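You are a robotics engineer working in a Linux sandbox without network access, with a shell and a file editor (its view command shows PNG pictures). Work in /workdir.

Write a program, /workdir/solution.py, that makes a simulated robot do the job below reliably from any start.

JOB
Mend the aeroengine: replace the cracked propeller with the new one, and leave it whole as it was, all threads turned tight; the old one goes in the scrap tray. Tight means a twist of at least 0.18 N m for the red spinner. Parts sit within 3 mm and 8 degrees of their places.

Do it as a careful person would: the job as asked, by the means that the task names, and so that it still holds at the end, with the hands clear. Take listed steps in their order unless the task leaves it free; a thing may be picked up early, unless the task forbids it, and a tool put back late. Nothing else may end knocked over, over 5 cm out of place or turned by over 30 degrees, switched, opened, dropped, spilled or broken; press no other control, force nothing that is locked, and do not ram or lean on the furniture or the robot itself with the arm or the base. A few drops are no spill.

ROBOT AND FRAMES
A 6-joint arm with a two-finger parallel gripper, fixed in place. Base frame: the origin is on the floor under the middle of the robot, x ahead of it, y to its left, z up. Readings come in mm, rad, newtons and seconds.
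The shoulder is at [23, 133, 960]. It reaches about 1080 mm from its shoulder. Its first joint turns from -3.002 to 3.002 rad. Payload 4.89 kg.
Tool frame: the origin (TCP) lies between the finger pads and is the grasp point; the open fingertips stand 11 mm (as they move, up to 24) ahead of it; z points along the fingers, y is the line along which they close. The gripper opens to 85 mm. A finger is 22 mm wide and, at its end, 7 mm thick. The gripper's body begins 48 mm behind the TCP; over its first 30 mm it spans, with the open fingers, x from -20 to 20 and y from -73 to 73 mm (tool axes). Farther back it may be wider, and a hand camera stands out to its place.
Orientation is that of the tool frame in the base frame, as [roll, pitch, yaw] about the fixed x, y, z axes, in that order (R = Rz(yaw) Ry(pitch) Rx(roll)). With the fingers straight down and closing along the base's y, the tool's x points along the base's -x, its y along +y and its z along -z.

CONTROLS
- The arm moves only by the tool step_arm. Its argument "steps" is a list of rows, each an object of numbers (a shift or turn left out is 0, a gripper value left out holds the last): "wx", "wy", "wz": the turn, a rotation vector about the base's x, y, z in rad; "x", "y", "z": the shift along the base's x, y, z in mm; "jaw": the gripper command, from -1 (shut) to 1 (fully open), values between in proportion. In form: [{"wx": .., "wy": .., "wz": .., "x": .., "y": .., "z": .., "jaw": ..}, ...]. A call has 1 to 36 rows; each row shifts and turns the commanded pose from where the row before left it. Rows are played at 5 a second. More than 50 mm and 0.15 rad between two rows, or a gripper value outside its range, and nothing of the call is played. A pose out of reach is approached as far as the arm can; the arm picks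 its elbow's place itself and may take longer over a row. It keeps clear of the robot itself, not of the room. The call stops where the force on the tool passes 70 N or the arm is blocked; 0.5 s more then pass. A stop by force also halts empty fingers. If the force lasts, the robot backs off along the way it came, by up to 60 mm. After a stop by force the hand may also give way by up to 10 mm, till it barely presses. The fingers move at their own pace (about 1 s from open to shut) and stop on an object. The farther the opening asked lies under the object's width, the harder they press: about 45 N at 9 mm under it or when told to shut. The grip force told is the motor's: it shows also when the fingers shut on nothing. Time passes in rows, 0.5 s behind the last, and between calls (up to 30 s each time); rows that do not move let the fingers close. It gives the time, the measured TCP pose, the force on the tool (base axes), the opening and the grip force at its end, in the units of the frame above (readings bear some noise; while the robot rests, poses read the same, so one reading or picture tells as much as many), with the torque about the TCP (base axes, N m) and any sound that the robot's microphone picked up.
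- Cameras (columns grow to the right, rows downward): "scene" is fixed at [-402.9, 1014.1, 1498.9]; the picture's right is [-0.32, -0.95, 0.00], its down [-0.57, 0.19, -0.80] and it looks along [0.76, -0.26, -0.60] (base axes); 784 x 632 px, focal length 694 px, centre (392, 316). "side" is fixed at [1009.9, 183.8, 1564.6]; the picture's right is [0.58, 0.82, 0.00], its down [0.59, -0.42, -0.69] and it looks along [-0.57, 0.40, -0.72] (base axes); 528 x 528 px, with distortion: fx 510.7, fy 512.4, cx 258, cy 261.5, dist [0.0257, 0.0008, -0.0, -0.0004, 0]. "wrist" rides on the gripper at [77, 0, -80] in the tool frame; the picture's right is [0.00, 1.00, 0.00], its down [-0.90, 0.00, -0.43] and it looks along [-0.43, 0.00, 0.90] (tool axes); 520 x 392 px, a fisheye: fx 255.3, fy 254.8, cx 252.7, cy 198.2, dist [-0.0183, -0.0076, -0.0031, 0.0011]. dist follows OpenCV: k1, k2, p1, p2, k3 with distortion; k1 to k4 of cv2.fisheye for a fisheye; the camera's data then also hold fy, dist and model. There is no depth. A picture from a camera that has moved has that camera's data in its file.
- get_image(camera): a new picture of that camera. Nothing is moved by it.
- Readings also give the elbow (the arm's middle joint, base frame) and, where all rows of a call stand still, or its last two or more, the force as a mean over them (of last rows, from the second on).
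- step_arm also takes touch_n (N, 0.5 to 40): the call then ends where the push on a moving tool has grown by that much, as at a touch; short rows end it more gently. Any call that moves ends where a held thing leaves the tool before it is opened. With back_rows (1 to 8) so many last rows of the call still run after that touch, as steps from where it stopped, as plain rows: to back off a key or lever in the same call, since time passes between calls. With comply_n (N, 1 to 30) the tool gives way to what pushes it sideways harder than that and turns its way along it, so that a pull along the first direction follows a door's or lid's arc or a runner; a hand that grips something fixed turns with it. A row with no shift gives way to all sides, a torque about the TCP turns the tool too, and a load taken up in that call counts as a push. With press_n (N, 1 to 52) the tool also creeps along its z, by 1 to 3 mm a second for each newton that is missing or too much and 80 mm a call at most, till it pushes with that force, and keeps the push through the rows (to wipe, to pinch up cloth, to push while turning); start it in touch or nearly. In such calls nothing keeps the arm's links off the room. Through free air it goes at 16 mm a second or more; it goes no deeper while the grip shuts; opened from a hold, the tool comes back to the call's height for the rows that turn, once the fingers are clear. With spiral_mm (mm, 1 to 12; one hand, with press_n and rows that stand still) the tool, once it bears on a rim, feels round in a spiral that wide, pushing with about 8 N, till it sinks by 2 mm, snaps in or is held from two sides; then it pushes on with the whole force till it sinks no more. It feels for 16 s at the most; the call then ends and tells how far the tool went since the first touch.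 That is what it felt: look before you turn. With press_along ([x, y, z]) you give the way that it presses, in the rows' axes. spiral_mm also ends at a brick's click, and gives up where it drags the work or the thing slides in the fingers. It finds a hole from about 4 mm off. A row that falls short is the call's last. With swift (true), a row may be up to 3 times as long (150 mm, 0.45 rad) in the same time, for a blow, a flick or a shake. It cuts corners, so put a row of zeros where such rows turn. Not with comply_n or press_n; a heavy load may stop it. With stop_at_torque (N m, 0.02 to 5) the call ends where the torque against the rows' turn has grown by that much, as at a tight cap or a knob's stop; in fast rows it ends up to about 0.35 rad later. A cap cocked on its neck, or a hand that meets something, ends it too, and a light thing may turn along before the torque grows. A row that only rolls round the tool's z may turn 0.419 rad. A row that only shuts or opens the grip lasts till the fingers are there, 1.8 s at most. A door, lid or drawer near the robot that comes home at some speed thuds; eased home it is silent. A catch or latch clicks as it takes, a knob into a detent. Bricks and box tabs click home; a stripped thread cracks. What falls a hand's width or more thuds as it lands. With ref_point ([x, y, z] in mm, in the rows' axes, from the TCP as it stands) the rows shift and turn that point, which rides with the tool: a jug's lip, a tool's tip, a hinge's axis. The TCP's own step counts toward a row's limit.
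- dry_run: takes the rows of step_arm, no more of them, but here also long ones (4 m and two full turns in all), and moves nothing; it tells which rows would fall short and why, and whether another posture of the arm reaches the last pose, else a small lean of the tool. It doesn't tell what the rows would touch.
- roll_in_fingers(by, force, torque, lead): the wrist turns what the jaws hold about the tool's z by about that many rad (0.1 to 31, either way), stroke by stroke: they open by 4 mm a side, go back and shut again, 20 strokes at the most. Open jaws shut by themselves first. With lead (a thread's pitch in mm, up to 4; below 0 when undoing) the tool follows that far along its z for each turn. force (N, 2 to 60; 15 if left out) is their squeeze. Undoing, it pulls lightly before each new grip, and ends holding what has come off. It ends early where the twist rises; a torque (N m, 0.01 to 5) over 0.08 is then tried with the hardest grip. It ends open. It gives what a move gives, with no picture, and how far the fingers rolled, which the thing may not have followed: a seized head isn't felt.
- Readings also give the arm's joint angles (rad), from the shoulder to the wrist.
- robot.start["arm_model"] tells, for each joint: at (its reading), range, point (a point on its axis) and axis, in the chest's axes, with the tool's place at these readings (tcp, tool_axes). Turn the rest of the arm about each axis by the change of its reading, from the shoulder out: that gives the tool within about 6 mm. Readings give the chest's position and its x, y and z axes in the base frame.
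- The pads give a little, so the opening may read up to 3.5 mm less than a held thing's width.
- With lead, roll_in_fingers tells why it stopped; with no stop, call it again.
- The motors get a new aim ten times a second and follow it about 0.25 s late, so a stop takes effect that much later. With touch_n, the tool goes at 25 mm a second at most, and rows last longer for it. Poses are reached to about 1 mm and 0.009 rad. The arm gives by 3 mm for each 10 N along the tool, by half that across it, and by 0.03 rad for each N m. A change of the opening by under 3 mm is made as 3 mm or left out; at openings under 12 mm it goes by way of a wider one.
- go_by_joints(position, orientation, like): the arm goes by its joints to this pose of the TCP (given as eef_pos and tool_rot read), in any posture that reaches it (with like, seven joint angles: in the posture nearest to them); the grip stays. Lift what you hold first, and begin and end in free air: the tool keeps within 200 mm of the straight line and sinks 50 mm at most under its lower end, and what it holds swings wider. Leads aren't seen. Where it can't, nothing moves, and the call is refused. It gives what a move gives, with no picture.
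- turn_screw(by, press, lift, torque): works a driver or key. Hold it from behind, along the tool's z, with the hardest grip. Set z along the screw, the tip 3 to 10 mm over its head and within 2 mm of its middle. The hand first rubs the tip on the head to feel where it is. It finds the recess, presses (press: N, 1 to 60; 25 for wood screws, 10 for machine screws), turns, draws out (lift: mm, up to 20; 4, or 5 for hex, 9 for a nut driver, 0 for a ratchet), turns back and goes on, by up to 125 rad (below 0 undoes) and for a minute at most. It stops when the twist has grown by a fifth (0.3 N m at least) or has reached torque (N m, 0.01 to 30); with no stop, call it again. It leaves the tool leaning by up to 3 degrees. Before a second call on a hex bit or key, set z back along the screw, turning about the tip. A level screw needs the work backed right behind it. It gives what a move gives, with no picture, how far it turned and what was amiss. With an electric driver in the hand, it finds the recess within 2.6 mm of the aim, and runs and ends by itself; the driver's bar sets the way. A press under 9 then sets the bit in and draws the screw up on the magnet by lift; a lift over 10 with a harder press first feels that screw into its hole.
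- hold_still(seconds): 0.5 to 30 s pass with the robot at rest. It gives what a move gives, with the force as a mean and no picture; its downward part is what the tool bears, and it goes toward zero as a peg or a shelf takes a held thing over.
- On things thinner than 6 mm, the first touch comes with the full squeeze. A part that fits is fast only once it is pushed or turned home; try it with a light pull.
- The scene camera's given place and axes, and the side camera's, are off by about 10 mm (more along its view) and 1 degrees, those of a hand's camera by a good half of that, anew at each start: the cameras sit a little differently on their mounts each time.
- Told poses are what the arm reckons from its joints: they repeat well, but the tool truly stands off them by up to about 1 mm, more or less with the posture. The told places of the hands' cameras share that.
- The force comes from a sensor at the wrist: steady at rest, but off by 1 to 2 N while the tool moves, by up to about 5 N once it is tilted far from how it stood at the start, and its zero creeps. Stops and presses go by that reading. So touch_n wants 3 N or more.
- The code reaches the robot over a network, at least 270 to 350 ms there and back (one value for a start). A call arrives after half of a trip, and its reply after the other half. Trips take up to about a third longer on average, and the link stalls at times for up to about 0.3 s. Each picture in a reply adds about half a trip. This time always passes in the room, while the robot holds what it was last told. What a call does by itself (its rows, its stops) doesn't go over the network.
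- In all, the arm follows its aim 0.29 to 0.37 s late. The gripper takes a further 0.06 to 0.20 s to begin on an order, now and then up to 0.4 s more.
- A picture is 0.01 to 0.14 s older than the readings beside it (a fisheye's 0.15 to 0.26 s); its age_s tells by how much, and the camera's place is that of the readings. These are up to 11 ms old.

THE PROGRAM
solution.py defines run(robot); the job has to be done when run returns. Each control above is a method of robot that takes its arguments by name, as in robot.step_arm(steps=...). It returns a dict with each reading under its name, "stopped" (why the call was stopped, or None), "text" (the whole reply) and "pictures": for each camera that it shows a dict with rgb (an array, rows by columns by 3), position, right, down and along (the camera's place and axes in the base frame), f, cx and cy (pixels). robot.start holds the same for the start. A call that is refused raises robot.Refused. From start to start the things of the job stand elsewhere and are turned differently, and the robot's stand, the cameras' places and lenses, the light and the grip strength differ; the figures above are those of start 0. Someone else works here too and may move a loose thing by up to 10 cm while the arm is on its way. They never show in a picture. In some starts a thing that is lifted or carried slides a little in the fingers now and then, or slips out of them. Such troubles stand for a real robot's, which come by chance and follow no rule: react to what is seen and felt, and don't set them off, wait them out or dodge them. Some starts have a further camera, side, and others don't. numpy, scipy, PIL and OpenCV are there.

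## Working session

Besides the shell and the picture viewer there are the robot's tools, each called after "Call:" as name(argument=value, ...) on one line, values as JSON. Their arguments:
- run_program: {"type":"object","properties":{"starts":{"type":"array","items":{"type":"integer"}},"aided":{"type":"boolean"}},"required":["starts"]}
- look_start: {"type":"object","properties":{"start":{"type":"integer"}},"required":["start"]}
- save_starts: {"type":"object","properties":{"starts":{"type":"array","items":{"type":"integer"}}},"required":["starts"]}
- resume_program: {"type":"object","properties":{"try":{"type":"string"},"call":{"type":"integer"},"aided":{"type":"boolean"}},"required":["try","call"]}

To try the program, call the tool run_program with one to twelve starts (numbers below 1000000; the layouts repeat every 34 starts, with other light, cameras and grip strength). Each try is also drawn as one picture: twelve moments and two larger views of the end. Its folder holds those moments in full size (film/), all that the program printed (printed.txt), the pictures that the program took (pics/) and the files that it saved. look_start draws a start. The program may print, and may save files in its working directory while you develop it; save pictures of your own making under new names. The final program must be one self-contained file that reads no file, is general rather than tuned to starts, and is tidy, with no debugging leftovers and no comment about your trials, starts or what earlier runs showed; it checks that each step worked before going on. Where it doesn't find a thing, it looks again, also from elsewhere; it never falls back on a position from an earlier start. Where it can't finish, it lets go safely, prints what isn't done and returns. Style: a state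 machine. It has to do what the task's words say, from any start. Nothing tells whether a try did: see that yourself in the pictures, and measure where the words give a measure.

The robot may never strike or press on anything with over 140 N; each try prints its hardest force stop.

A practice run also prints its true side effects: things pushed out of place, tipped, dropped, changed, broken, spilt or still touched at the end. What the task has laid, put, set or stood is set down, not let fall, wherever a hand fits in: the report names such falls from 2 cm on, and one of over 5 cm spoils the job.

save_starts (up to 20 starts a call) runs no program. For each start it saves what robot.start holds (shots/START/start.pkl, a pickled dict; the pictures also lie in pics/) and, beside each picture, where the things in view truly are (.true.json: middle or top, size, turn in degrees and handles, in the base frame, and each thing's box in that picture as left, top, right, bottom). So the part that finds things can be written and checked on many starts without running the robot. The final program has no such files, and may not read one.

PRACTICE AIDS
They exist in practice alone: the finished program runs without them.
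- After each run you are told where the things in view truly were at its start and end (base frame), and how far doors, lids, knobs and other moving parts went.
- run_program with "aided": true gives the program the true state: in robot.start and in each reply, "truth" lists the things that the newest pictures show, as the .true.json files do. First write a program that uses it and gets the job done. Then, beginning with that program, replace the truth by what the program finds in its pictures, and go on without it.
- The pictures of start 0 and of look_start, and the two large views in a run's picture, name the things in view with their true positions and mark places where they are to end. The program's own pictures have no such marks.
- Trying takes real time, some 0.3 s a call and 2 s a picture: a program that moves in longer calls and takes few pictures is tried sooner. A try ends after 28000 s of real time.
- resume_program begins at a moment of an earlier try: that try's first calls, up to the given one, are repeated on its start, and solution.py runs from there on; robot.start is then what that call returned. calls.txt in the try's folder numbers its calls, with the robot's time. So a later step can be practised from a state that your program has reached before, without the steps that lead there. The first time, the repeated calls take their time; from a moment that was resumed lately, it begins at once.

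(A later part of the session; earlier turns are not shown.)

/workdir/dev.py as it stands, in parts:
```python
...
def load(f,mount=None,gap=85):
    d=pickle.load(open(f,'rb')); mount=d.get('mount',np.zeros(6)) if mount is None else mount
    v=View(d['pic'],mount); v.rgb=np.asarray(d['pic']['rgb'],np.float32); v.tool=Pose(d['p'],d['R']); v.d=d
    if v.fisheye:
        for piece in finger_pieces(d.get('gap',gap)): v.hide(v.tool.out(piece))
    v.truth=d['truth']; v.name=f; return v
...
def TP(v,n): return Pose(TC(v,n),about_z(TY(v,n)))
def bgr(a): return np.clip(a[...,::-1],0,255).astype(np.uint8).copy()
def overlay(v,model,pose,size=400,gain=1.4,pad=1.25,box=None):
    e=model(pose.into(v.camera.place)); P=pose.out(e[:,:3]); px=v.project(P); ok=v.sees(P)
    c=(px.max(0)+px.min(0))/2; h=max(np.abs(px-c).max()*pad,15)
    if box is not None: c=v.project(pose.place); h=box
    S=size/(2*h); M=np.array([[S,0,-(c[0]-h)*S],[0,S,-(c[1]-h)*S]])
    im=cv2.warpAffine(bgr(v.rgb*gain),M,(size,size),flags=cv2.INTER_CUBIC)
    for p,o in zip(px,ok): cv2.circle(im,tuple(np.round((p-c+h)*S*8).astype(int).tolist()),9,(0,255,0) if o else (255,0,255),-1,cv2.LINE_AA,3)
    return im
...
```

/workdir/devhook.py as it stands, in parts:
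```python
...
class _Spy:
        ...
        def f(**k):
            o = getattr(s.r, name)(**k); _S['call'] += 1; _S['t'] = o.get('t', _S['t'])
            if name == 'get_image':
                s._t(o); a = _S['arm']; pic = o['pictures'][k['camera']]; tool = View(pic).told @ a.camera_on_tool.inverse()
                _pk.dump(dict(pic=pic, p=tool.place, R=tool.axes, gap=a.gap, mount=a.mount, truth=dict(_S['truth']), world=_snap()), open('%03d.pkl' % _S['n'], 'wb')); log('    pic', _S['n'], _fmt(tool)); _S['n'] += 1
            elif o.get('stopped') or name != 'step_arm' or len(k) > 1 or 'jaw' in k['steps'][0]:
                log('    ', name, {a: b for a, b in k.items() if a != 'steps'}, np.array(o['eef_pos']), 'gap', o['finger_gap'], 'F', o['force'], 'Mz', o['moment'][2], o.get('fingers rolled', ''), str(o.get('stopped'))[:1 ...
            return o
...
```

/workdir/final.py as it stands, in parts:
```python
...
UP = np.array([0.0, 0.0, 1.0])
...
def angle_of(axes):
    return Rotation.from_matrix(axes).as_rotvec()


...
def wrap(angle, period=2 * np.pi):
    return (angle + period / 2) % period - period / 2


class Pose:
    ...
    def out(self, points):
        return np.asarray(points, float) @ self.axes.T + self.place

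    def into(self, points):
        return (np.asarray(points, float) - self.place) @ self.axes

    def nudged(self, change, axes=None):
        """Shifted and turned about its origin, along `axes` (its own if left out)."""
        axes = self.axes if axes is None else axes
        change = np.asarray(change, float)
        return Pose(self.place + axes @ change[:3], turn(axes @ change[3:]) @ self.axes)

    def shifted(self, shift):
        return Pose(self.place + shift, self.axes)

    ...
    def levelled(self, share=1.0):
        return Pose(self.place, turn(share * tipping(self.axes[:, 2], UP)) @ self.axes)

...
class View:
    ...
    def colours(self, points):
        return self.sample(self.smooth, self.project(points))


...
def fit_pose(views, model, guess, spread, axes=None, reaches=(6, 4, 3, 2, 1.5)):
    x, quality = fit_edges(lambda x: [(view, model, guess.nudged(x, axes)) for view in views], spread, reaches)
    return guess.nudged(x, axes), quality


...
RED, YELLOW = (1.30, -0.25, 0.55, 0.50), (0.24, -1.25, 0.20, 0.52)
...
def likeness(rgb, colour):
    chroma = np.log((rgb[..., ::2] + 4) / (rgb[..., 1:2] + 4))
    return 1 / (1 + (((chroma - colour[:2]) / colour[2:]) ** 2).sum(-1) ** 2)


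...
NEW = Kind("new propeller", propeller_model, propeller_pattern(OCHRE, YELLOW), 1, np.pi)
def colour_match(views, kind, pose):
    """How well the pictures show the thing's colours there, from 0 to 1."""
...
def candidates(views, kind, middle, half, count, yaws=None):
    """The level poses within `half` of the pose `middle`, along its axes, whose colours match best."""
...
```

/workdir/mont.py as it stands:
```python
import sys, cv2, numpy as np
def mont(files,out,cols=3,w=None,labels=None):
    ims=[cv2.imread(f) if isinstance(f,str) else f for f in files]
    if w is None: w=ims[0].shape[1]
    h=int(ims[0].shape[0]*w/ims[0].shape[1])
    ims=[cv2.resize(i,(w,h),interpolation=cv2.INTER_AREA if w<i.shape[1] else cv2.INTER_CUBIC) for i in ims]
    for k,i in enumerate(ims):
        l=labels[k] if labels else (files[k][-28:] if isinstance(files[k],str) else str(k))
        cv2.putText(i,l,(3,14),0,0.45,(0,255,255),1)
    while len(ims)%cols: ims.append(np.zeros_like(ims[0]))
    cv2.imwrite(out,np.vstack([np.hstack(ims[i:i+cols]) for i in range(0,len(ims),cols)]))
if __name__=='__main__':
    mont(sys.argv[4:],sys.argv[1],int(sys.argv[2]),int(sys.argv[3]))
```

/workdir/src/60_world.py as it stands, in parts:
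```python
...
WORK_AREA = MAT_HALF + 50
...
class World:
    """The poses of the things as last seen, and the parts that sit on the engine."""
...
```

```bash
cd /workdir && cat src/65_sight* src/70_plan* src/80_job* devhook.py dev.py build.sh
```

```text
# ---------------------------------------------------------------- reading the pictures

LEVEL = [4, 4, 0, 0, 0, 0.06]
WIDE = (12, 9, 6, 4, 3, 2, 1.5)


def spot_mat(views, middle, half, levels):
    """Roughly where the mat is; its y points away from the robot."""
    found = [pose for z in levels for pose in candidates(views, MAT, middle.at_height(z), half, 1)]
    if not found:
        return None
    mat = max(found, key=lambda pose: colour_match(views, MAT, pose))
    return mat if mat.axes[:, 1] @ mat.place > 0 else mat.nudged([0, 0, 0, 0, 0, np.pi])


def fit_mat(views, mat):
    guesses = [mat.nudged([x, 0, 0, 0, 0, 0]) for x in (0, -25, 25)]
    return best_fit(views, MAT, guesses, [20, 20, 25, 0, 0, 0.08], reaches=(20, 16) + WIDE, least=0.5)


def find_leaflet(views, world):
    ahead = world.mat @ Pose([-MAT_HALF[0] - 80, -MAT_HALF[1], 3 - MAT_THICK])
    guesses = candidates(views, LEAFLET, ahead, (90, 110), 3, np.arange(-0.3, 0.31, 0.03))
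    return best_fit(views, LEAFLET, guesses, [6, 10, 0, 0, 0, 0.04], reaches=WIDE[1:], least=0.5, colour=0.45)


def find_fixture(views, world, kind, last, least):
    """Tray or engine: where it was last, or else anywhere on the mat."""
    pose = last and best_fit(views, kind, [last], LEVEL, least=least, colour=0.3)
    if pose is None:
        guesses = candidates(views, kind, world.mat, WORK_AREA, 4)
        pose = best_fit(views, kind, guesses, LEVEL, reaches=WIDE[1:], least=least + 0.05, colour=0.3)
    if pose and last:
        pose = pose.nudged([0, 0, 0, 0, 0, wrap(pose.yaw - last.yaw, kind.period) - (pose.yaw - last.yaw)])
    return pose


def find_pin_angle(views, world):
    """The drive pins lie along the cracked propeller."""
    hub = world.engine.shifted(OLD_PROPELLER.seat * UP)
    guess = max((hub.nudged([0, 0, 0, 0, 0, a]) for a in np.arange(0, np.pi, 0.03)),
                key=lambda pose: colour_match(views, OLD, pose))
    pose, quality = fit_pose(views, blades_model, guess, [0.5, 0.5, 0.5, 0, 0, 0.06])
    return wrap(pose.yaw - hub.yaw, np.pi) if quality > 0.5 else None


def calibrate(views, world, mount, level_spread):
    """Fits the hand camera's mount, the mat and the engine to pictures from several sides."""
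    def poses(x):
        return world.mat.nudged([*x[6:9], 0, 0, x[9]]), world.engine.nudged([*x[10:12], x[8], 0, 0, x[12]])

    def layout(x):
        mat, engine = poses(x)
        for view in views:
            view.camera = view.told.nudged(mount + x[:6])
        shown = ((mat_model, mat), (engine_model, engine), (spinner_model, engine.shifted(RED_SPINNER.seat * UP)))
        return [(view, model, pose) for view in views for model, pose in shown]

    spread = [6, 6, 10, 0.012, 0.012, 0.012, 10, 10, level_spread, 0.03, 10, 10, 0.05]
    x, quality = fit_edges(layout, spread, (24, 20, 16) + WIDE + (1.5,))
    if quality < 0.6:
        raise Trouble("the pictures of the engine do not agree")
    world.mat, world.engine = poses(x)
    return mount + x[:6]


def find_on_shaft(views, world, part):
    seat = world.seat(part)
    guesses = [seat.shifted(z * UP) for z in (0, 7, 14, 22)]
    spread = [0.7, 0.7, 4, 0.02, 0.02, 0 if part.round else 0.08]
    pose = best_fit(views, part.kind, guesses, spread, least=0.45, colour=0.1)
    return pose if pose and pose.apart(seat) < 3.5 and pose.place[2] > seat.place[2] - 3.5 else None


def fit_loose(views, world, part, guesses):
    """Fits a part that lies about; a propeller may have tipped over the mat's edge."""
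    flat = [4, 4, 0, 0, 0, 0 if part.round else 0.06]
    guesses = [world.resting(part, guess) for guess in guesses]
    tipped = [guess.at_height(world.level + 4).nudged([0, 0, 0, roll, 0, 0])
              for guess in guesses if not part.round and world.near_mat_edge(guess) for roll in (0, 0.55, -0.55)]
    plain = [guess for guess in guesses if part.round or not world.near_mat_edge(guess)]
    return (best_fit(views, part.kind, plain, flat, colour=0.35)
            or best_fit(views, part.kind, tipped, [4, 4, 2, 0.3, 0.05, 0.06], colour=0.15))


def find_loose(views, world, part):
    last = world.loose.get(part)
    pose = last and fit_loose(views, world, part, [last])
    if pose is None:
        guesses = candidates(views, part.kind, world.mat.shifted(part.half[2] * UP), WORK_AREA, 5)
        pose = fit_loose(views, world, part, [guess for guess in guesses if guess.apart(world.engine) > FOOT_RADIUS])
    return pose


def find_in_hand(view, tool, part, grip):
    """The part's pose in the tool frame; it may have slid or turned between the pads."""
    slides = [(0, 0, 0), (0, 5, 0), (5, 0, 0), (-5, 0, 0), (0, 0, 0.15), (0, 0, -0.15), (0, 0, 0.3), (0, 0, -0.3)]
    guesses = [(tool @ grip).nudged([x, 0, z, 0, pitch, 0], tool.axes) for x, z, pitch in slides]
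    spread = [3, 0.7, 2, 0.01, 0.03 if part.round else 0.1, 0 if part.round else 0.01]
    pose = best_fit([view], part.kind, guesses, spread, tool.axes, WIDE[1:], least=0.5, colour=0.0)
    return pose and tool.inverse() @ pose


# ---------------------------------------------------------------- planning

SPARE_REACH, GRASP_ROOM, TRAVEL_ROOM = 5.0, 4.0, 10.0
APPROACH = 40.0


@dataclass
class Grasp:
    tool: Pose
    width: float
    opening: float


class Planner:
    def __init__(self, arm, world):
        self.arm, self.world = arm, world

    def room(self, tool, gap, solids, load=None):
        """How far hand, wrist and load keep off the obstacles; minus infinity where the arm cannot stand so."""
        spare, roll, links = self.arm.posture(tool)
        if spare < SPARE_REACH or abs(roll) > ROLL_LIMIT:
            return -np.inf
        balls = hand_balls(round(gap))
        if load is not None:
            balls = np.vstack([balls, np.column_stack([load, np.zeros(len(load))])])
        points, radii = np.vstack([tool.out(balls[:, :3]), links[:, :3]]), np.append(balls[:, 3], links[:, 3])
        return min((solid(points) - radii).min() for solid in solids)

    def can_work(self, tool, gap, solids, load=None, room=GRASP_ROOM):
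        """Whether the hand can come to this pose along its fingers."""
        return all(self.room(tool.backed(back), gap, solids, load) > room for back in (0, APPROACH, APPROACH / 2))

    def route(self, goal, load=None):
        """Stops on the lowest clear way to the goal."""
        arm, start, solids = self.arm, self.arm.tool, self.world.obstacles()
        ends = [self.room(pose, arm.gap, solids, load) for pose in (start, goal)]
        needed = min(TRAVEL_ROOM, *(room - 1 for room in ends if room > -np.inf))

        def raised(pose, z, pull):
            lifted = pose.backed(max(z - pose.place[2], 0) / -pose.axes[2, 2])
            return lifted.shifted(pull * unit((arm.shoulder - pose.place) * [1, 1, 0]))

        def clear(stops):
            return all(self.room(pose, arm.gap, solids, load) > needed
                       for first, second in zip([start] + stops, stops) for pose in arm.way(first, second, 12, 0.12))

        if clear([goal]):
            return [goal]
        for pull, height in product((0, 25, 60, 120), (90, 120, 150, 170, 190, 220)):
            stops = [raised(pose, self.world.level + height, pull) for pose in (start, goal)] + [goal]
            if clear(stops):
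                return stops
        raise Trouble("there is no clear way")

    def viewpoint(self, place, height, roll, load=None):
        """A pose from which the hand camera looks down on the place."""
        solids = self.world.obstacles()
        for pull, more in product(range(0, 200, 20), (0, 0.4, -0.4)):
            tool = self.arm.upright([*place[:2], self.world.level + height], roll + more)
            tool = tool.shifted(pull * unit((self.arm.shoulder - tool.place) * [1, 1, 0]) - 20 * tool.axes[:, 0])
            if self.room(tool, self.arm.gap, solids, load) > 1.5 * TRAVEL_ROOM:
                return tool
        raise Trouble("there is no place to look from")

    def reach_down(self, axes, through, width, bottom):
        """The tool along these axes through a point, with its fingertips just over what lies below."""
        tool = Pose(through, axes)
        corners = tool.out(np.vstack([fingertip_corners(gap).reshape(-1, 3) for gap in (width, width + 8)]))
        floor = np.maximum(self.world.floor(corners, 2.5), bottom)
        return tool.backed((floor + 1.7 - corners[:, 2]).max() / -axes[2, 2])

    def grasps(self, part, pose, square_only):
        """Grasps across the part, the straightest first."""
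        width = 2 * part.half[1]
        bottom = pose.place[2] - part.half[2] if pose.tilt < 0.15 else -np.inf
        yaws = pose.yaw + np.arange(0, 2 * np.pi, np.pi / 10 if part.round else np.pi)
        leans = [(0.0, 0.0)] if square_only else product(
            np.radians([0, 10, -10, 18, -18, 26, -26, 34, -34]), np.radians([0] if part is HUB_PLATE else [0, 6, -6, 12, -12]))
        options = []
        for (pitch, roll), yaw in product(leans, yaws):
            axes = about_z(yaw) @ turn([roll, 0, 0]) @ turn([0, pitch, 0]) @ DOWN
            tool = self.reach_down(axes, pose.place, width, bottom)
            options.append((abs(pitch) + 2 * abs(roll) + 0.02 * abs(self.arm.posture(tool)[1]), tool))
        return [tool for _, tool in sorted(options, key=lambda option: option[0])], width

    def grasp(self, part, pose, square_only=False):
        solids = self.world.obstacles(but=part)
        tools, width = self.grasps(part, pose, square_only)
        for tool in tools:
            for play in (18, 10):
                if self.can_work(tool, width + play, solids):
                    return Grasp(tool, width, width + play)
        return None


# ---------------------------------------------------------------- the job

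class Job:
    def __init__(self, robot):
        self.robot = robot
        self.arm, self.world = Arm(robot), World()
        self.plan = Planner(self.arm, self.world)
        self.part = self.grip = None

    @property
    def load(self):
        return None if self.grip is None else self.grip.out(self.part.skin)

    def travel(self, goal):
        for stop in self.plan.route(goal, self.load):
            self.arm.go(stop)

    def look_at(self, place, height=175, roll=0.0):
        self.travel(self.plan.viewpoint(place, height, roll, self.load))
        return self.arm.look()

    def overview(self, mat, z):
        """A picture of the whole mat, from its near side."""
        tool = Pose([*mat.out([0, -40, 0])[:2], z], about_z(mat.yaw - np.pi / 2) @ DOWN)
        while self.arm.posture(tool)[0] < 3 * SPARE_REACH:
            tool = tool.shifted(10 * unit((self.arm.shoulder - tool.place) * [1, 1, 0]))
        self.arm.go(tool, 40)
        return self.arm.look()

    def first_sights(self):
        """Sets of pictures to look for the mat in: the fixed cameras, then the hand's from several sides."""
        pictures = self.robot.start["pictures"]
        for name in ("scene", "side"):
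            if name in pictures:
                yield [View(pictures[name]), View(pictures["wrist"])]
        z = self.arm.tool.place[2]
        for bearing in (0.0, 0.8, 1.6, -0.8):
            self.arm.go(self.arm.upright([*(about_z(bearing) @ [650, 0, 0])[:2], z]), 40)
            yield [self.arm.look()]

    def survey(self):
        arm, world = self.arm, self.world
        for views in self.first_sights():
            rough = spot_mat(views, Pose([300, 0, 0]), (700, 1000), arm.shoulder[2] - np.arange(20, 321, 40))
            if rough is None:
                continue
            views = [self.overview(rough, arm.tool.place[2])]
            rough = spot_mat(views, rough, (250, 250), rough.place[2] + np.arange(-120, 121, 20))
            world.mat = rough and fit_mat(views, rough)
            if world.mat:
                break
        else:
            raise Trouble("the mat is not to be seen")
        views = [self.overview(world.mat, world.level + 280)]
        world.mat = fit_mat(views, world.mat) or world.mat
        world.engine = find_fixture(views, world, ENGINE, None, 0.4)
        if world.engine is None:
            raise Trouble("the engine is not to be seen")
        world.leaflet = find_leaflet(views, world)
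        self.views = views
        return self.measure

    def measure(self):
        arm, world = self.arm, self.world
        views = self.views + [self.look_at(world.engine.place, 205, roll) for roll in (-1.5, 1.5, 0)]
        arm.mount = calibrate(views, world, arm.mount, 10)
        arm.set_gap(0)
        top = world.engine.place + (RED_SPINNER.seat + SPINNER_HALF) * UP
        above = arm.upright(top + (fingertip(0) + 22) * UP)
        above = above.shifted(3.5 * above.axes[:, 1])
        arm.go(above)
        if not arm.feel(44):
            raise Trouble("the spinner was not felt")
        rise = (arm.tool.place[2] - fingertip(0) - top[2]) * UP
        world.mat, world.engine = world.mat.shifted(rise), world.engine.shifted(rise)
        arm.go(arm.tool.backed(8), 8)
        arm.set_gap(FULL_GAP)
        views.append(arm.look())
        arm.mount = calibrate(views, world, arm.mount, 0)
        world.pin_angle = find_pin_angle(views, world)
        world.tray = find_fixture(views[:1], world, TRAY, None, 0.45)
        world.leaflet = find_leaflet(views, world)
        world.loose[NEW_PROPELLER] = find_loose(views[:1], world, NEW_PROPELLER)
        if world.loose[NEW_PROPELLER] is None:
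            del world.loose[NEW_PROPELLER]
        return None


def run(robot):
    job = Job(robot)
    state = job.survey
    while state:
        state = state()
    for u, h in ((-260, 170),):
        v = job.look_at(job.world.mat.out([u, 0, 0]), h)
        p = find_loose([v], job.world, NEW_PROPELLER)
        if p: job.plan.grasp(NEW_PROPELLER, p)


# ======== dev hooks
import pickle as _pk, sys as _sys, time as _time, traceback as _tb
np.set_printoptions(suppress=True, precision=1, linewidth=250)
_S = dict(n=0, truth={}, t=0, arm=None, call=0, prev={})
_LOG = open('log.txt', 'w', buffering=1)
def log(*a): print('%5.0f #%d' % (_S['t'], _S['call']), *a, file=_LOG)
def _fmt(x):
    if isinstance(x, Pose): return 'P%s%s' % (x.place, np.degrees(Rotation.from_matrix(x.axes).as_euler('xyz')))
    if isinstance(x, Part): return x.kind.name
    if isinstance(x, Kind): return x.name
    if isinstance(x, Grasp): return 'G(%s w%.0f o%.0f)' % (_fmt(x.tool), x.width, x.opening)
    if isinstance(x, (float, np.floating)): return '%.2f' % x
    if isinstance(x, np.ndarray): return str(x)
    if isinstance(x, (str, bool, int, type(None))): return str(x)
    if callable(x): return getattr(x, '__name__', '')
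    return ''
class _Spy:
    def __init__(s, r): s.r = r; s.start = r.start; s.Refused = r.Refused; s._t(r.start)
    def _t(s, o):
        tr = o.get('truth') or []
        if isinstance(tr, dict): tr = tr.get('things', [])
        for t in tr:
            n = t['name']; c = np.array(t.get('centre', t.get('top'))); p = _S['truth'].get(n); _S['truth'][n] = t
            if p and (np.linalg.norm(c - p.get('centre', p.get('top'))) > 2.5 or p.get('tilt') != t.get('tilt')) and 'moves' not in t: log('      TRUTH', n, c, t.get('yaw'), t.get('tilt'))
    def __getattr__(s, name):
        def f(**k):
            o = getattr(s.r, name)(**k); _S['call'] += 1; _S['t'] = o.get('t', _S['t'])
            if name == 'get_image':
                s._t(o); a = _S['arm']; pic = o['pictures'][k['camera']]; tool = View(pic).told @ a.camera_on_tool.inverse()
                _pk.dump(dict(pic=pic, p=tool.place, R=tool.axes, gap=a.gap, mount=a.mount, truth=dict(_S['truth']), world=_snap()), open('%03d.pkl' % _S['n'], 'wb')); log('    pic', _S['n'], _fmt(tool)); _S['n'] += 1
            elif o.get('stopped') or name != 'step_arm' or len(k) > 1 or 'jaw' in k['steps'][0]:
                log('    ', name, {a: b for a, b in k.items() if a != 'steps'}, np.array(o['eef_pos']), 'gap', o['finger_gap'], 'F', o['force'], 'Mz', o['moment'][2], o.get('fingers rolled', ''), str(o.get('stopped'))[:110])
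            return o
        return f
def _snap():
    w = _S.get('world'); f = lambda p: None if p is None else (p.place, p.axes)
    return w and dict(mat=f(w.mat), tray=f(w.tray), leaflet=f(w.leaflet), engine=f(w.engine), pin_angle=w.pin_angle, stack=[p.kind.name for p in w.stack], loose={k.kind.name: f(p) for k, p in w.loose.items()})
def _trace(f, pre=False):
    def g(*a, **k):
        t = _time.process_time(); _S['q'] = []
        if pre: log('==', f.__name__, *filter(None, map(_fmt, a)))
        try: r = f(*a, **k)
        except Trouble as e: log('  !!', f.__name__, e); raise
        if not pre: log('  ', f.__name__, *filter(None, map(_fmt, a)), '->', _fmt(r), ' '.join(_S['q'][:8]), '(%.1fs)' % (_time.process_time() - t))
        return r
    g.__name__ = f.__name__
    return g
_fe = fit_edges
def fit_edges(*a):
    r = _fe(*a); _S.setdefault('q', []).append('q%.2f' % r[1]); return r
for _n in 'spot_mat fit_mat find_leaflet find_fixture find_pin_angle calibrate find_on_shaft find_loose find_in_hand'.split(): globals()[_n] = _trace(globals()[_n])
for _n in ('grasp', 'parking', 'mounting'):
    if hasattr(Planner, _n): setattr(Planner, _n, _trace(getattr(Planner, _n)))
for _n in 'survey measure choose find unscrew grasp set_down mount tighten inspect recover give_up'.split():
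    if hasattr(Job, _n): setattr(Job, _n, _trace(getattr(Job, _n), True))
_ai, _wi = Arm.__init__, World.__init__
def _ai2(s, r): _S['arm'] = s; _ai(s, r)
def _wi2(s): _S['world'] = s; _wi(s)
Arm.__init__, World.__init__ = _ai2, _wi2
_run = run
def run(robot):
    try: _run(_Spy(robot))
    except Exception: log(_tb.format_exc()); print(_tb.format_exc()[-600:])
import glob,pickle,os,sys,time,json
import numpy as np
np.set_printoptions(suppress=True, precision=2, linewidth=200)
for _f in sorted(glob.glob('/workdir/src/*.py')): exec(compile(open(_f).read(),_f,'exec'))
from mont import mont
def load(f,mount=None,gap=85):
    d=pickle.load(open(f,'rb')); mount=d.get('mount',np.zeros(6)) if mount is None else mount
    v=View(d['pic'],mount); v.rgb=np.asarray(d['pic']['rgb'],np.float32); v.tool=Pose(d['p'],d['R']); v.d=d
    if v.fisheye:
        for piece in finger_pieces(d.get('gap',gap)): v.hide(v.tool.out(piece))
    v.truth=d['truth']; v.name=f; return v
def TC(v,n): t=v.truth[n]; return np.array(t.get('centre',t.get('top')))
def TY(v,n): return np.radians(v.truth[n]['yaw'])
def TP(v,n): return Pose(TC(v,n),about_z(TY(v,n)))
def bgr(a): return np.clip(a[...,::-1],0,255).astype(np.uint8).copy()
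def overlay(v,model,pose,size=400,gain=1.4,pad=1.25,box=None):
    e=model(pose.into(v.camera.place)); P=pose.out(e[:,:3]); px=v.project(P); ok=v.sees(P)
    c=(px.max(0)+px.min(0))/2; h=max(np.abs(px-c).max()*pad,15)
    if box is not None: c=v.project(pose.place); h=box
    S=size/(2*h); M=np.array([[S,0,-(c[0]-h)*S],[0,S,-(c[1]-h)*S]])
    im=cv2.warpAffine(bgr(v.rgb*gain),M,(size,size),flags=cv2.INTER_CUBIC)
    for p,o in zip(px,ok): cv2.circle(im,tuple(np.round((p-c+h)*S*8).astype(int).tolist()),9,(0,255,0) if o else (255,0,255),-1,cv2.LINE_AA,3)
    return im
MO=pickle.load(open('/workdir/mounts.pkl','rb'))
def gapof(f):
    t=os.path.basename(f)[3:-4]; n=int(os.path.basename(f)[:2])
    if n<5 or '009' in f: return 85
    return 30 if t in('off','lift','carry','low','grip','over','in') else 47
def L(f):
    f=glob.glob('/workdir/runs/'+f+'*.pkl')[0]; r=f.split('/')[-2]
    return load(f,MO[r],gapof(f)) if r in MO else load(f)
#!/bin/bash
cd /workdir; cat src/*.py > final.py; if [ "$1" = final ]; then cp final.py solution.py; else cat final.py devhook.py $1 > solution.py; fi; python3 -m py_compile solution.py && wc -l solution.py
```

```bash
cd /workdir && for s in 4 19 28 32; do echo "--- $s"; cat runs/012_start$s/log.txt; done; ls runs/012_start4
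```

```text
--- 4
    0 #0 == survey
    0 #0    spot_mat P[300.   0.   0.][0. 0. 0.] [939.9 899.9 859.9 819.9 779.9 739.9 699.9 659.9] -> P[520.  570.  779.9][  0.    0.  -45.9]  (2.3s)
    5 #2       TRUTH scrap tray [672. 407. 801.] -45.0 0
    5 #2     pic 0 P[ 491.1  541.7 1115.2][-180.     0.1 -135.9]
    5 #2    spot_mat P[520.  570.  779.9][  0.    0.  -45.9] [659.9 679.9 699.9 719.9 739.9 759.9 779.9 799.9 819.9 839.9 859.9 879.9 899.9] -> P[505.6 556.1 799.9][  0.    0.  -45.9]  (1.8s)
    5 #2    fit_mat P[505.6 556.1 799.9][  0.    0.  -45.9] -> P[509.2 563.3 785.7][  0.    0.  -45.6] q0.77 q0.77 q0.77 (0.0s)
    8 #4       TRUTH scrap tray [672. 407. 793.] -45.0 None
    8 #4       TRUTH scrap tray [672. 407. 801.] -45.0 0
    8 #4     pic 1 P[ 480.   535.4 1065.7][ 180.    -0.1 -135.5]
    8 #4    fit_mat P[509.2 563.3 785.7][  0.    0.  -45.6] -> P[507.7 565.8 784.7][  0.    0.  -45.5] q0.75 q0.77 q0.76 (0.0s)
    8 #4    find_fixture engine None 0.40 -> P[513.  534.5 784.7][  0.    0.  -19.8] q0.71 q0.18 q0.15 q0.14 (0.1s)
    8 #4    find_leaflet -> P[172.5 747.6 778.7][  0.    0.  -52.3] q0.63 q0.38 q0.42 (0.1s)
    8 #4 == measure
   13 #6       TRUTH scrap tray [672. 407. 793.] -45.0 None
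   13 #6       TRUTH scrap tray [672. 407. 801.] -45.0 0
   13 #6     pic 2 P[527.3 519.7 989.9][-180.     0.1  132.9]
   19 #8       TRUTH scrap tray [672. 407. 793.] -45.0 None
   19 #8       TRUTH scrap tray [672. 407. 801.] -45.0 0
   19 #8     pic 3 P[500.7 550.1 990.6][180.    0.1 -55.5]
   23 #10       TRUTH scrap tray [672. 407. 793.] -45.0 None
   23 #10       TRUTH scrap tray [672. 407. 801.] -45.0 0
   23 #10     pic 4 P[528.7 547.9 989.1][ 179.9   -0.3 -141.2]
   23 #10    calibrate [0. 0. 0. 0. 0. 0.] 10 -> [-5.5  1.7  3.4 -0.  -0.   0. ] q0.78 (0.2s)
   26 #11      step_arm {} [529.1 547.8 989.3] gap 0.0 F [0.0, -0.3, 0.1] Mz -0.01  None
   32 #14      step_arm {'touch_n': 4.0} [518.6 535.7 959. ] gap 0.0 F [0.6, -0.4, 0.3] Mz 0.0  stopped in row 12: the force on the tool changed by as much as was asked; the commanded pose now lies on the r
   36 #16      step_arm {} [518.4 535.4 967.2] gap 85.3 F [0.5, -0.1, -0.1] Mz -0.01  None
   37 #18       TRUTH scrap tray [672. 407. 793.] -45.0 None
   37 #18       TRUTH scrap tray [672. 407. 801.] -45.0 0
   37 #18     pic 5 P[517.9 535.6 967. ][-179.8    0.1 -141.7]
   37 #18    calibrate [-5.5  1.7  3.4 -0.  -0.   0. ] 0 -> [-5.6  3.3  0.1 -0.  -0.   0. ] q0.78 (0.2s)
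   37 #18    find_pin_angle -> 0.22 q0.85 (0.2s)
   37 #18    find_fixture scrap tray None 0.45 -> P[672.2 404.2 788.9][ 0.  0. 44.] q1.00 (0.1s)
   37 #18    find_leaflet -> P[190.1 745.5 782.9][  0.    0.  -50.6] q0.77 q0.65 q0.52 (0.2s)
   37 #18    find_loose new propeller -> P[673.4 566.1 793.2][ 58.3   0.3 134.5] q0.39 q0.37 q0.36 q0.25 q0.33 q0.31 q0.38 q0.31 (0.8s)
   43 #20       TRUTH scrap tray [672. 407. 793.] -45.0 None
   43 #20     pic 6 P[338.  769.3 958.6][179.9   0.  -97. ]
   43 #20    find_loose new propeller -> P[298.9 742.5 792.8][-38.2  -0.5  42.6] q0.15 q0.15 q0.12 q0.26 q0.43 q0.38 q0.91 (0.6s)
   43 #20    grasp new propeller P[298.9 742.5 792.8][-38.2  -0.5  42.6] -> G(P[300.6 740.7 816.2][ 174.     0.  -137.4] w26 o44)  (0.0s)
--- 19
    0 #0 == survey
    0 #0    spot_mat P[300.   0.   0.][0. 0. 0.] [939.9 899.9 859.9 819.9 779.9 739.9 699.9 659.9] -> P[650.  530.  819.9][  0.    0.  -45.9]  (2.4s)
    6 #2       TRUTH scrap tray [823. 406. 801.] -46.0 0
    6 #2     pic 0 P[ 620.5  501.7 1184.1][-179.6   -0.1 -136. ]
    6 #2    spot_mat P[650.  530.  819.9][  0.    0.  -45.9] [699.9 719.9 739.9 759.9 779.9 799.9 819.9 839.9 859.9 879.9 899.9 919.9 939.9] -> P[671.8 565.  779.9][  0.    0.  -47.2]  (1.8s)
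    6 #2    fit_mat P[671.8 565.  779.9][  0.    0.  -47.2] -> P[679.4 559.1 783.8][  0.    0.  -46.5] q0.81 q0.83 q0.81 (0.0s)
   10 #4       TRUTH scrap tray [823. 406. 793.] -46.0 None
   10 #4       TRUTH scrap tray [823. 406. 801.] -46.0 0
   10 #4     pic 1 P[ 650.6  531.8 1063.5][-180.     0.2 -136.4]
   10 #4    fit_mat P[679.4 559.1 783.8][  0.    0.  -46.5] -> P[676.1 561.4 784.2][  0.    0.  -46.5] q0.72 q0.72 q0.64 (0.0s)
   10 #4    find_fixture engine None 0.40 -> P[646.2 610.1 784.2][ 0.   0.  -7.1] q0.86 (0.1s)
   10 #4    find_leaflet -> P[375.1 734.4 778.2][  0.   0. -47.] q0.74 q0.41 q0.58 (0.1s)
   10 #4 == measure
   15 #6       TRUTH scrap tray [823. 406. 793.] -46.0 None
   15 #6       TRUTH scrap tray [823. 406. 801.] -46.0 0
   15 #6     pic 2 P[660.2 595.4 988.9][179.8  -0.2 131. ]
   21 #8       TRUTH scrap tray [823. 406. 793.] -46.0 None
   21 #8       TRUTH scrap tray [823. 406. 801.] -46.0 0
   21 #8     pic 3 P[635.7 626.1 989.1][179.7  -0.1 -57.2]
   25 #10       TRUTH scrap tray [823. 406. 793.] -46.0 None
   25 #10       TRUTH scrap tray [823. 406. 801.] -46.0 0
   25 #10     pic 4 P[661.6 622.2 989.2][-179.8   -0.1 -142.6]
   25 #10    calibrate [0. 0. 0. 0. 0. 0.] 10 -> [-2.1 -1.3 -1.3  0.   0.  -0. ] q0.78 (0.2s)
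   28 #11      step_arm {} [662.  621.9 989.2] gap 0.0 F [-0.5, 0.4, -0.1] Mz -0.01  None
   34 #14      step_arm {'touch_n': 4.0} [640.6 613.6 959.7] gap 0.0 F [0.2, 0.4, 0.4] Mz 0.0  stopped in row 12: the force on the tool changed by as much as was asked; the commanded pose now lies on the r
   38 #16      step_arm {} [640.8 613.5 967.3] gap 85.3 F [0.0, -0.1, -0.1] Mz -0.01  None
   39 #18       TRUTH scrap tray [823. 406. 793.] -46.0 None
   39 #18       TRUTH scrap tray [823. 406. 801.] -46.0 0
   39 #18     pic 5 P[640.6 613.6 967.3][ 179.9    0.2 -143.1]
   39 #18    calibrate [-2.1 -1.3 -1.3  0.   0.  -0. ] 0 -> [-2.2  0.7 -5.9  0.   0.  -0. ] q0.78 (0.2s)
   39 #18    find_pin_angle -> 1.57 q0.87 (0.2s)
   39 #18    find_fixture scrap tray None 0.45 -> P[824.  403.  789.6][ 0.   0.  43.8] q0.92 (0.1s)
   39 #18    find_leaflet -> P[369.4 734.6 783.6][  0.    0.  -45.7] q0.81 q0.53 q0.52 (0.2s)
   39 #18    find_loose new propeller -> None q0.35 q0.36 q0.31 q0.38 q0.36 q0.37 q0.31 q0.33 (0.8s)
   44 #20       TRUTH scrap tray [823. 406. 793.] -46.0 None
   44 #20     pic 6 P[482.8 731.9 960.1][-179.7    0.3 -128.7]
   44 #20    find_loose new propeller -> P[453.5 746.3 793.3][-30.4  -1.8  41.3] q0.33 q0.19 q0.54 q0.45 q0.88 (0.6s)
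   44 #20    grasp new propeller P[453.5 746.3 793.3][-30.4  -1.8  41.3] -> G(P[446.9 732.6 821.3][ 166.7   25.4 -144.5] w26 o36)  (0.1s)
--- 28
    0 #0 == survey
    0 #0    spot_mat P[300.   0.   0.][0. 0. 0.] [940. 900. 860. 820. 780. 740. 700. 660.] -> P[530. 670. 780.][  0.    0.  -45.9]  (2.4s)
    6 #2       TRUTH scrap tray [667. 490. 801.] -46.0 0
    6 #2     pic 0 P[ 501.4  642.1 1098.6][-179.9   -0.1 -135.8]
    6 #2    spot_mat P[530. 670. 780.][  0.    0.  -45.9] [660. 680. 700. 720. 740. 760. 780. 800. 820. 840. 860. 880. 900.] -> P[501.5 656.3 800. ][  0.    0.  -45.9]  (1.8s)
    6 #2    fit_mat P[501.5 656.3 800. ][  0.    0.  -45.9] -> P[505.8 648.4 800.4][  0.    0.  -46.3] q0.82 q0.81 q0.82 (0.0s)
   10 #4       TRUTH scrap tray [667. 490. 793.] -46.0 None
   10 #4       TRUTH scrap tray [667. 490. 801.] -46.0 0
   10 #4     pic 1 P[ 476.6  621.1 1080.4][-179.9   -0.  -136.3]
   10 #4    fit_mat P[505.8 648.4 800.4][  0.    0.  -46.3] -> P[505.2 649.1 799.7][  0.    0.  -46.3] q0.81 q0.81 q0.81 (0.0s)
   10 #4    find_fixture engine None 0.40 -> P[424.8 695.6 799.7][  0.    0.  -46.3] q0.82 q0.19 q0.22 q0.18 (0.1s)
   10 #4    find_leaflet -> P[182.4 841.2 793.7][  0.    0.  -44.3] q0.71 q0.61 q0.48 (0.1s)
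   10 #4 == measure
   13 #6       TRUTH scrap tray [667. 490. 793.] -46.0 None
   13 #6       TRUTH scrap tray [667. 490. 801.] -46.0 0
   13 #6     pic 2 P[ 441.6  684.2 1004.3][180.    0.2 146.7]
   19 #8       TRUTH scrap tray [667. 490. 793.] -46.0 None
   19 #8       TRUTH scrap tray [667. 490. 801.] -46.0 0
   19 #8     pic 3 P[ 410.8  709.  1004.1][-180.     0.   -41.8]
   23 #10       TRUTH scrap tray [667. 490. 793.] -46.0 None
   23 #10       TRUTH scrap tray [667. 490. 801.] -46.0 0
   23 #10     pic 4 P[ 437.4  711.3 1005.1][-179.9   -0.1 -127.3]
   23 #10    calibrate [0. 0. 0. 0. 0. 0.] 10 -> [-1.8  3.6  3.7 -0.  -0.  -0. ] q0.78 (0.2s)
   26 #11      step_arm {} [ 437.1  711.5 1005. ] gap 0.0 F [-0.4, 0.3, 0.9] Mz 0.0  None
   33 #14      step_arm {'touch_n': 4.0} [428.4 697.5 958.5] gap 0.0 F [0.2, 0.6, 1.2] Mz 0.02  stopped in row 19: the force on the tool changed by as much as was asked; the commanded pose now lies on the r
   37 #16      step_arm {} [428.2 697.8 966.3] gap 85.2 F [0.5, 1.1, 0.2] Mz -0.01  None
   38 #18       TRUTH scrap tray [667. 490. 793.] -46.0 None
   38 #18       TRUTH scrap tray [667. 490. 801.] -46.0 0
   38 #18     pic 5 P[428.2 697.8 966.3][-180.    -0.1 -128.1]
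   38 #18    calibrate [-1.8  3.6  3.7 -0.  -0.  -0. ] 0 -> [-1.8 -0.7 12.6 -0.  -0.  -0. ] q0.78 (0.2s)
   38 #18    find_pin_angle -> -0.67 q0.91 (0.2s)
   38 #18    find_fixture scrap tray None 0.45 -> P[667.5 488.6 788.4][ 0.   0.  43.8] q0.97 (0.1s)
   38 #18    find_leaflet -> P[191.7 839.9 782.4][  0.    0.  -41.2] q0.81 q0.53 q0.45 (0.2s)
   38 #18    find_loose new propeller -> P[377.3 903.8 792.3][-55.3  -0.8  45.6] q0.39 q0.37 q0.58 q0.32 q0.36 q0.37 q0.35 q0.40 (0.8s)
   42 #20       TRUTH scrap tray [667. 490. 793.] -46.0 None
   42 #20     pic 6 P[336.  833.9 958.2][ 179.7   -0.2 -116.8]
   42 #20    find_loose new propeller -> P[373.1 907.9 792.8][-10.1  -0.8  45.5] q0.56 q0.44 q0.50 (0.0s)
   42 #20    grasp new propeller P[373.1 907.9 792.8][-10.1  -0.8  45.5] -> G(P[367.8 902.5 816. ][-180.    18.  -134.5] w26 o44)  (0.0s)
--- 32
    0 #0 == survey
    0 #0    spot_mat P[300.   0.   0.][0. 0. 0.] [940.1 900.1 860.1 820.1 780.1 740.1 700.1 660.1] -> P[500.  610.  780.1][  0.    0.  -42.5]  (2.3s)
    6 #2       TRUTH scrap tray [649. 454. 801.] -43.0 0
    6 #2     pic 0 P[ 473.3  579.7 1177.2][ 180.     0.  -132.7]
    6 #2    spot_mat P[500.  610.  780.1][  0.    0.  -42.5] [660.1 680.1 700.1 720.1 740.1 760.1 780.1 800.1 820.1 840.1 860.1 880.1 900.1] -> P[477.9 630.3 760.1][  0.    0.  -43.7]  (1.8s)
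    6 #2    fit_mat P[477.9 630.3 760.1][  0.    0.  -43.7] -> P[493.2 601.9 798.2][  0.    0.  -42.6] q0.86 (0.0s)
   10 #4       TRUTH scrap tray [649. 454. 793.] -43.0 None
   10 #4       TRUTH scrap tray [649. 454. 801.] -43.0 0
   10 #4     pic 1 P[ 466.   572.1 1078.8][ 179.9   -0.  -132.2]
   10 #4    fit_mat P[493.2 601.9 798.2][  0.    0.  -42.6] -> P[490.  605.  798.2][  0.    0.  -42.6] q0.73 q0.76 q0.72 (0.0s)
   10 #4    find_fixture engine None 0.40 -> P[420.6 660.3 798.2][  0.    0.  -22.9] q0.85 q0.20 q0.16 q0.13 (0.1s)
   10 #4    find_leaflet -> P[137.9 805.8 792.2][  0.   0. -50.] q0.58 q0.49 q0.42 (0.1s)
   10 #4 == measure
   14 #6       TRUTH scrap tray [649. 454. 793.] -43.0 None
   14 #6       TRUTH scrap tray [649. 454. 801.] -43.0 0
   14 #6     pic 2 P[ 438.1  650.1 1003. ][-179.7    0.   144.9]
   20 #8       TRUTH scrap tray [649. 454. 793.] -43.0 None
   20 #8       TRUTH scrap tray [649. 454. 801.] -43.0 0
   20 #8     pic 3 P[ 406.   673.8 1002.5][179.7  -0.  -42.9]
   24 #10       TRUTH scrap tray [649. 454. 793.] -43.0 None
   24 #10       TRUTH scrap tray [649. 454. 801.] -43.0 0
   24 #10     pic 4 P[ 432.3  676.4 1003.9][-180.    -0.1 -128.8]
   24 #10    calibrate [0. 0. 0. 0. 0. 0.] 10 -> [ 2.3 -0.9 -1.1  0.  -0.   0. ] q0.79 (0.2s)
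   27 #11      step_arm {} [ 432.2  676.9 1003.9] gap 0.0 F [-0.9, 0.2, 1.0] Mz -0.01  None
   34 #14      step_arm {'touch_n': 4.0} [416.7 661.4 959.5] gap 0.0 F [-0.6, 0.0, 1.6] Mz 0.02  stopped in row 19: the force on the tool changed by as much as was asked; the commanded pose now lies on the r
   38 #16      step_arm {} [416.6 661.5 967.3] gap 84.7 F [-0.5, 0.0, 0.2] Mz -0.01  None
   39 #18       TRUTH scrap tray [649. 454. 793.] -43.0 None
   39 #18       TRUTH scrap tray [649. 454. 801.] -43.0 0
   39 #18     pic 5 P[416.7 660.8 967.4][-179.9   -0.1 -128.7]
   39 #18    calibrate [ 2.3 -0.9 -1.1  0.  -0.   0. ] 0 -> [ 2.5 -4.9  7.1  0.  -0.   0. ] q0.77 (0.2s)
   39 #18    find_pin_angle -> 0.23 q0.87 (0.2s)
   39 #18    find_fixture scrap tray None 0.45 -> P[649.3 451.6 789.4][ 0.   0.  46.7] q0.94 (0.1s)
   39 #18    find_leaflet -> P[141.3 797.9 783.4][  0.    0.  -45.9] q0.85 q0.52 q0.50 (0.2s)
   39 #18    find_loose new propeller -> P[270.6 776.2 793. ][-45.   -2.9  45.2] q0.28 q0.29 q0.45 q0.31 q0.48 q0.33 q0.46 q0.43 (0.8s)
   43 #20       TRUTH scrap tray [649. 454. 793.] -43.0 None
   43 #20     pic 6 P[305.8 798.9 960.2][ 180.     0.2 -116.6]
   43 #20    find_loose new propeller -> P[297.5 811.  793.1][-33.2  -3.1  42.8] q0.40 q0.28 q0.41 q0.32 q0.30 q0.22 q0.25 q0.47 (0.6s)
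   43 #20    grasp new propeller P[297.5 811.  793.1][-33.2  -3.1  42.8] -> G(P[297.5 811.  814.7][-180.     0.  -137.2] w26 o44)  (0.0s)
000.pkl
001.pkl
002.pkl
003.pkl
004.pkl
005.pkl
006.pkl
calls.txt
film
film.png
log.txt
pics
printed.txt
solution.py
```

```bash
cd /workdir && cat > t13.py <<'E'
from dev import *
ims=[]
for s in (4,19,28,32):
    v=load(f'runs/012_start{s}/006.pkl')
    print(s,{k:(t.get('centre',t.get('top')),t.get('yaw'),t.get('tilt')) for k,t in v.truth.items() if 'new' in k})
    ims.append(cv2.resize(bgr(v.rgb*1.2),None,fx=1.5,fy=1.5))
cv2.imwrite('v/a.png',np.vstack([np.hstack(ims[:2]),np.hstack(ims[2:])]))
E
python3 t13.py
```

```text
4 {'new propeller': ([299.0, 743.0, 794.0], 43.0, 39)}
19 {'new propeller': ([453.0, 747.0, 793.0], -138.0, 30)}
28 {'new propeller': ([374.0, 910.0, 792.0], 44.0, 25)}
32 {'new propeller': ([296.0, 811.0, 794.0], -137.0, 33)}
```

View /workdir/v/a.png

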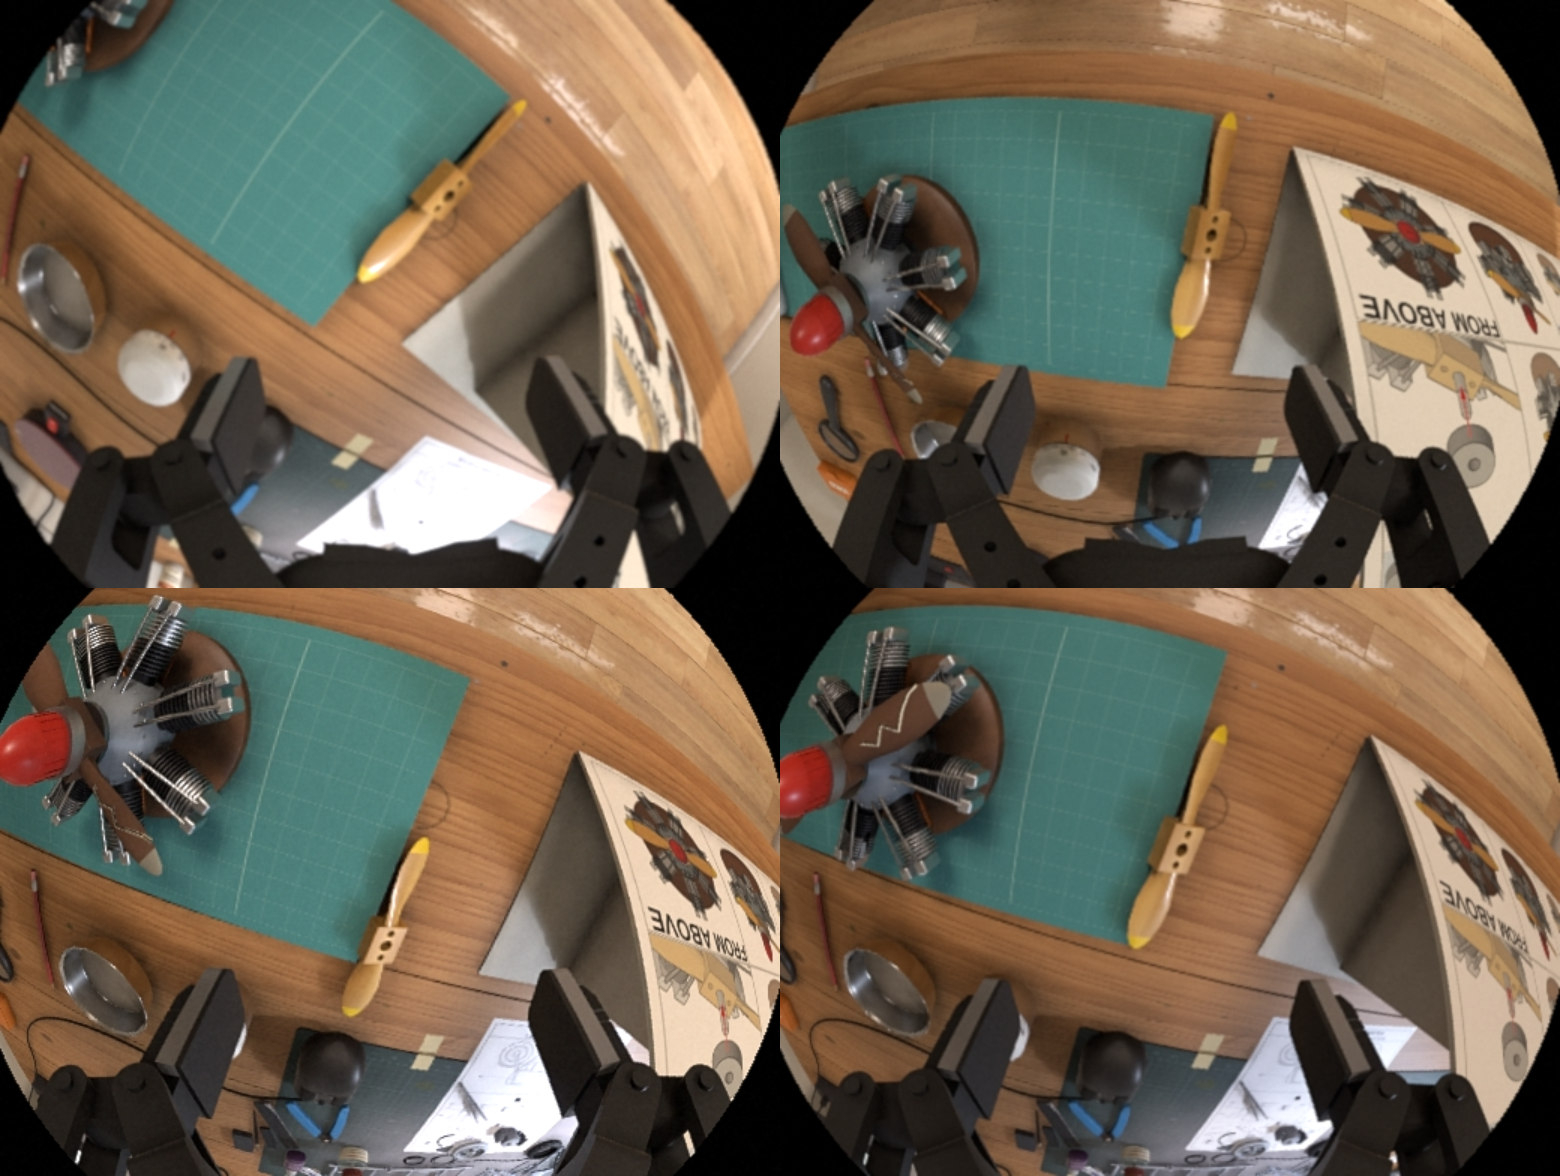

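```bash
cd /workdir && cat > t14.py <<'E'
from dev import *
def world_of(d):
    w=World(); s=d['world']; f=lambda p: None if p is None else Pose(*p)
    w.mat,w.tray,w.leaflet,w.engine=[f(s[k]) for k in('mat','tray','leaflet','engine')]; w.pin_angle=s['pin_angle']; return w
ims=[]
for s,tr in ((4,39),(19,30),(28,25),(32,33)):
    v6=load(f'runs/012_start{s}/006.pkl'); w=world_of(v6.d)
    for n in (6,1):
        v=load(f'runs/012_start{s}/00{n}.pkl',v6.d['mount'])
        T=TP(v6,'new propeller'); 
        if T.axes[0,0]<0: T=T.nudged([0,0,0,0,0,np.pi])
        T=T.nudged([0,0,0,-np.radians(tr),0,0])
        p,q=fit_pose([v],propeller_model,T,[4,4,2,.3,.05,.06])
        pat=NEW.pattern[0]; pts=p.out(np.column_stack([pat[0],np.ones(len(pat[0]))]))
        print(s,n,'from truth',p.place-T.place,np.degrees(angle_of(T.axes.T@p.axes)),'q%.2f'%q,'col %.2f'%colour_match([v],NEW,p),'tips',likeness(v.colours(pts),YELLOW).reshape(2,-1).mean(1))
        for c in candidates([v],NEW,w.mat.shifted(7*UP),WORK_AREA,5)[:3]:
            print('     cand',T.levelled().into(c.place),'%.1f'%np.degrees(wrap(c.yaw-T.yaw,np.pi)),'%.2f'%colour_match([v],NEW,c))
        if n==6: ims.append(overlay(v,propeller_model,p,450,1.2))
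cv2.imwrite('v/a.png',np.hstack(ims))
E
python3 t14.py
```

```text
4 6 from truth [ 0.13 -0.71  0.07] [ 0.49  0.03 -0.33] q0.91 col 0.50 tips [0.15 0.77]
     cand [-0.17 -2.91  1.94] -1.7 0.58
     cand [-4.66 18.99  1.94] 15.7 0.39
     cand [-22.17  -3.41   1.94] -1.7 0.33
4 1 from truth [-1.14 -4.45 -0.76] [-8.3  -1.26  0.12] q0.61 col 0.16 tips [0.05 0.16]
     cand [ -83.87 -464.9     1.94] -88.9 0.38
     cand [ -79.43 -484.81    1.94] -85.8 0.37
     cand [ -84.32 -444.9     1.94] -88.9 0.37
19 6 from truth [ 0.5  -0.76  0.5 ] [-0.43 -1.39 -1.62] q0.89 col 0.76 tips [0.69 0.92]
     cand [-0.92 -2.72  3.64] -1.1 0.81
     cand [-3.57 17.2   3.64] 13.4 0.51
     cand [-90.59 -75.68   3.64] 80.1 0.46
19 1 from truth [ 1.77 -1.51 -0.12] [-6.05 -1.95  0.6 ] q0.67 col 0.25 tips [0.08 0.34]
     cand [ -81.62 -473.6     3.64] -88.3 0.37
     cand [ 163.97 -395.56    3.64] -85.2 0.35
     cand [  41.84 -577.64    3.64] 1.8 0.37
28 6 from truth [-0.27  0.39 -1.05] [-0.54 -0.59 -0.01] q0.95 col 0.62 tips [0.75 0.82]
     cand [-2.85 -1.04  3.44] 0.0 0.67
     cand [-154.86    6.77    3.44] -5.8 0.45
     cand [-150.88   26.77    3.44] -20.3 0.42
28 1 from truth [-1.77  0.35 -0.51] [ 0.74 -0.08  0.42] q0.84 col 0.18 tips [0.23 0.23]
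     cand [-2.84 -5.04  3.44] 0.0 0.32
     cand [-208.28 -461.3     3.44] 89.9 0.31
     cand [  77.89 -600.94    3.44] -5.8 0.30
32 6 from truth [ 1.28 -0.53  0.55] [-0.31 -2.19 -1.61] q0.94 col 0.70 tips [0.63 0.93]
     cand [ 2.62 -3.4   2.44] 1.0 0.68
     cand [-2.89 18.27  2.44] 15.5 0.44
     cand [121.17 -65.37   2.44] -57.0 0.38
32 1 from truth [ 0.43 -3.05 -0.64] [-5.95 -2.78  0.85] q0.66 col 0.19 tips [0.05 0.27]
     cand [-39.28  -6.3    2.44] -1.9 0.31
     cand [-61.51  -3.83   2.44] -1.9 0.30
     cand [ 130.8  -407.52    2.44] -86.0 0.29
```

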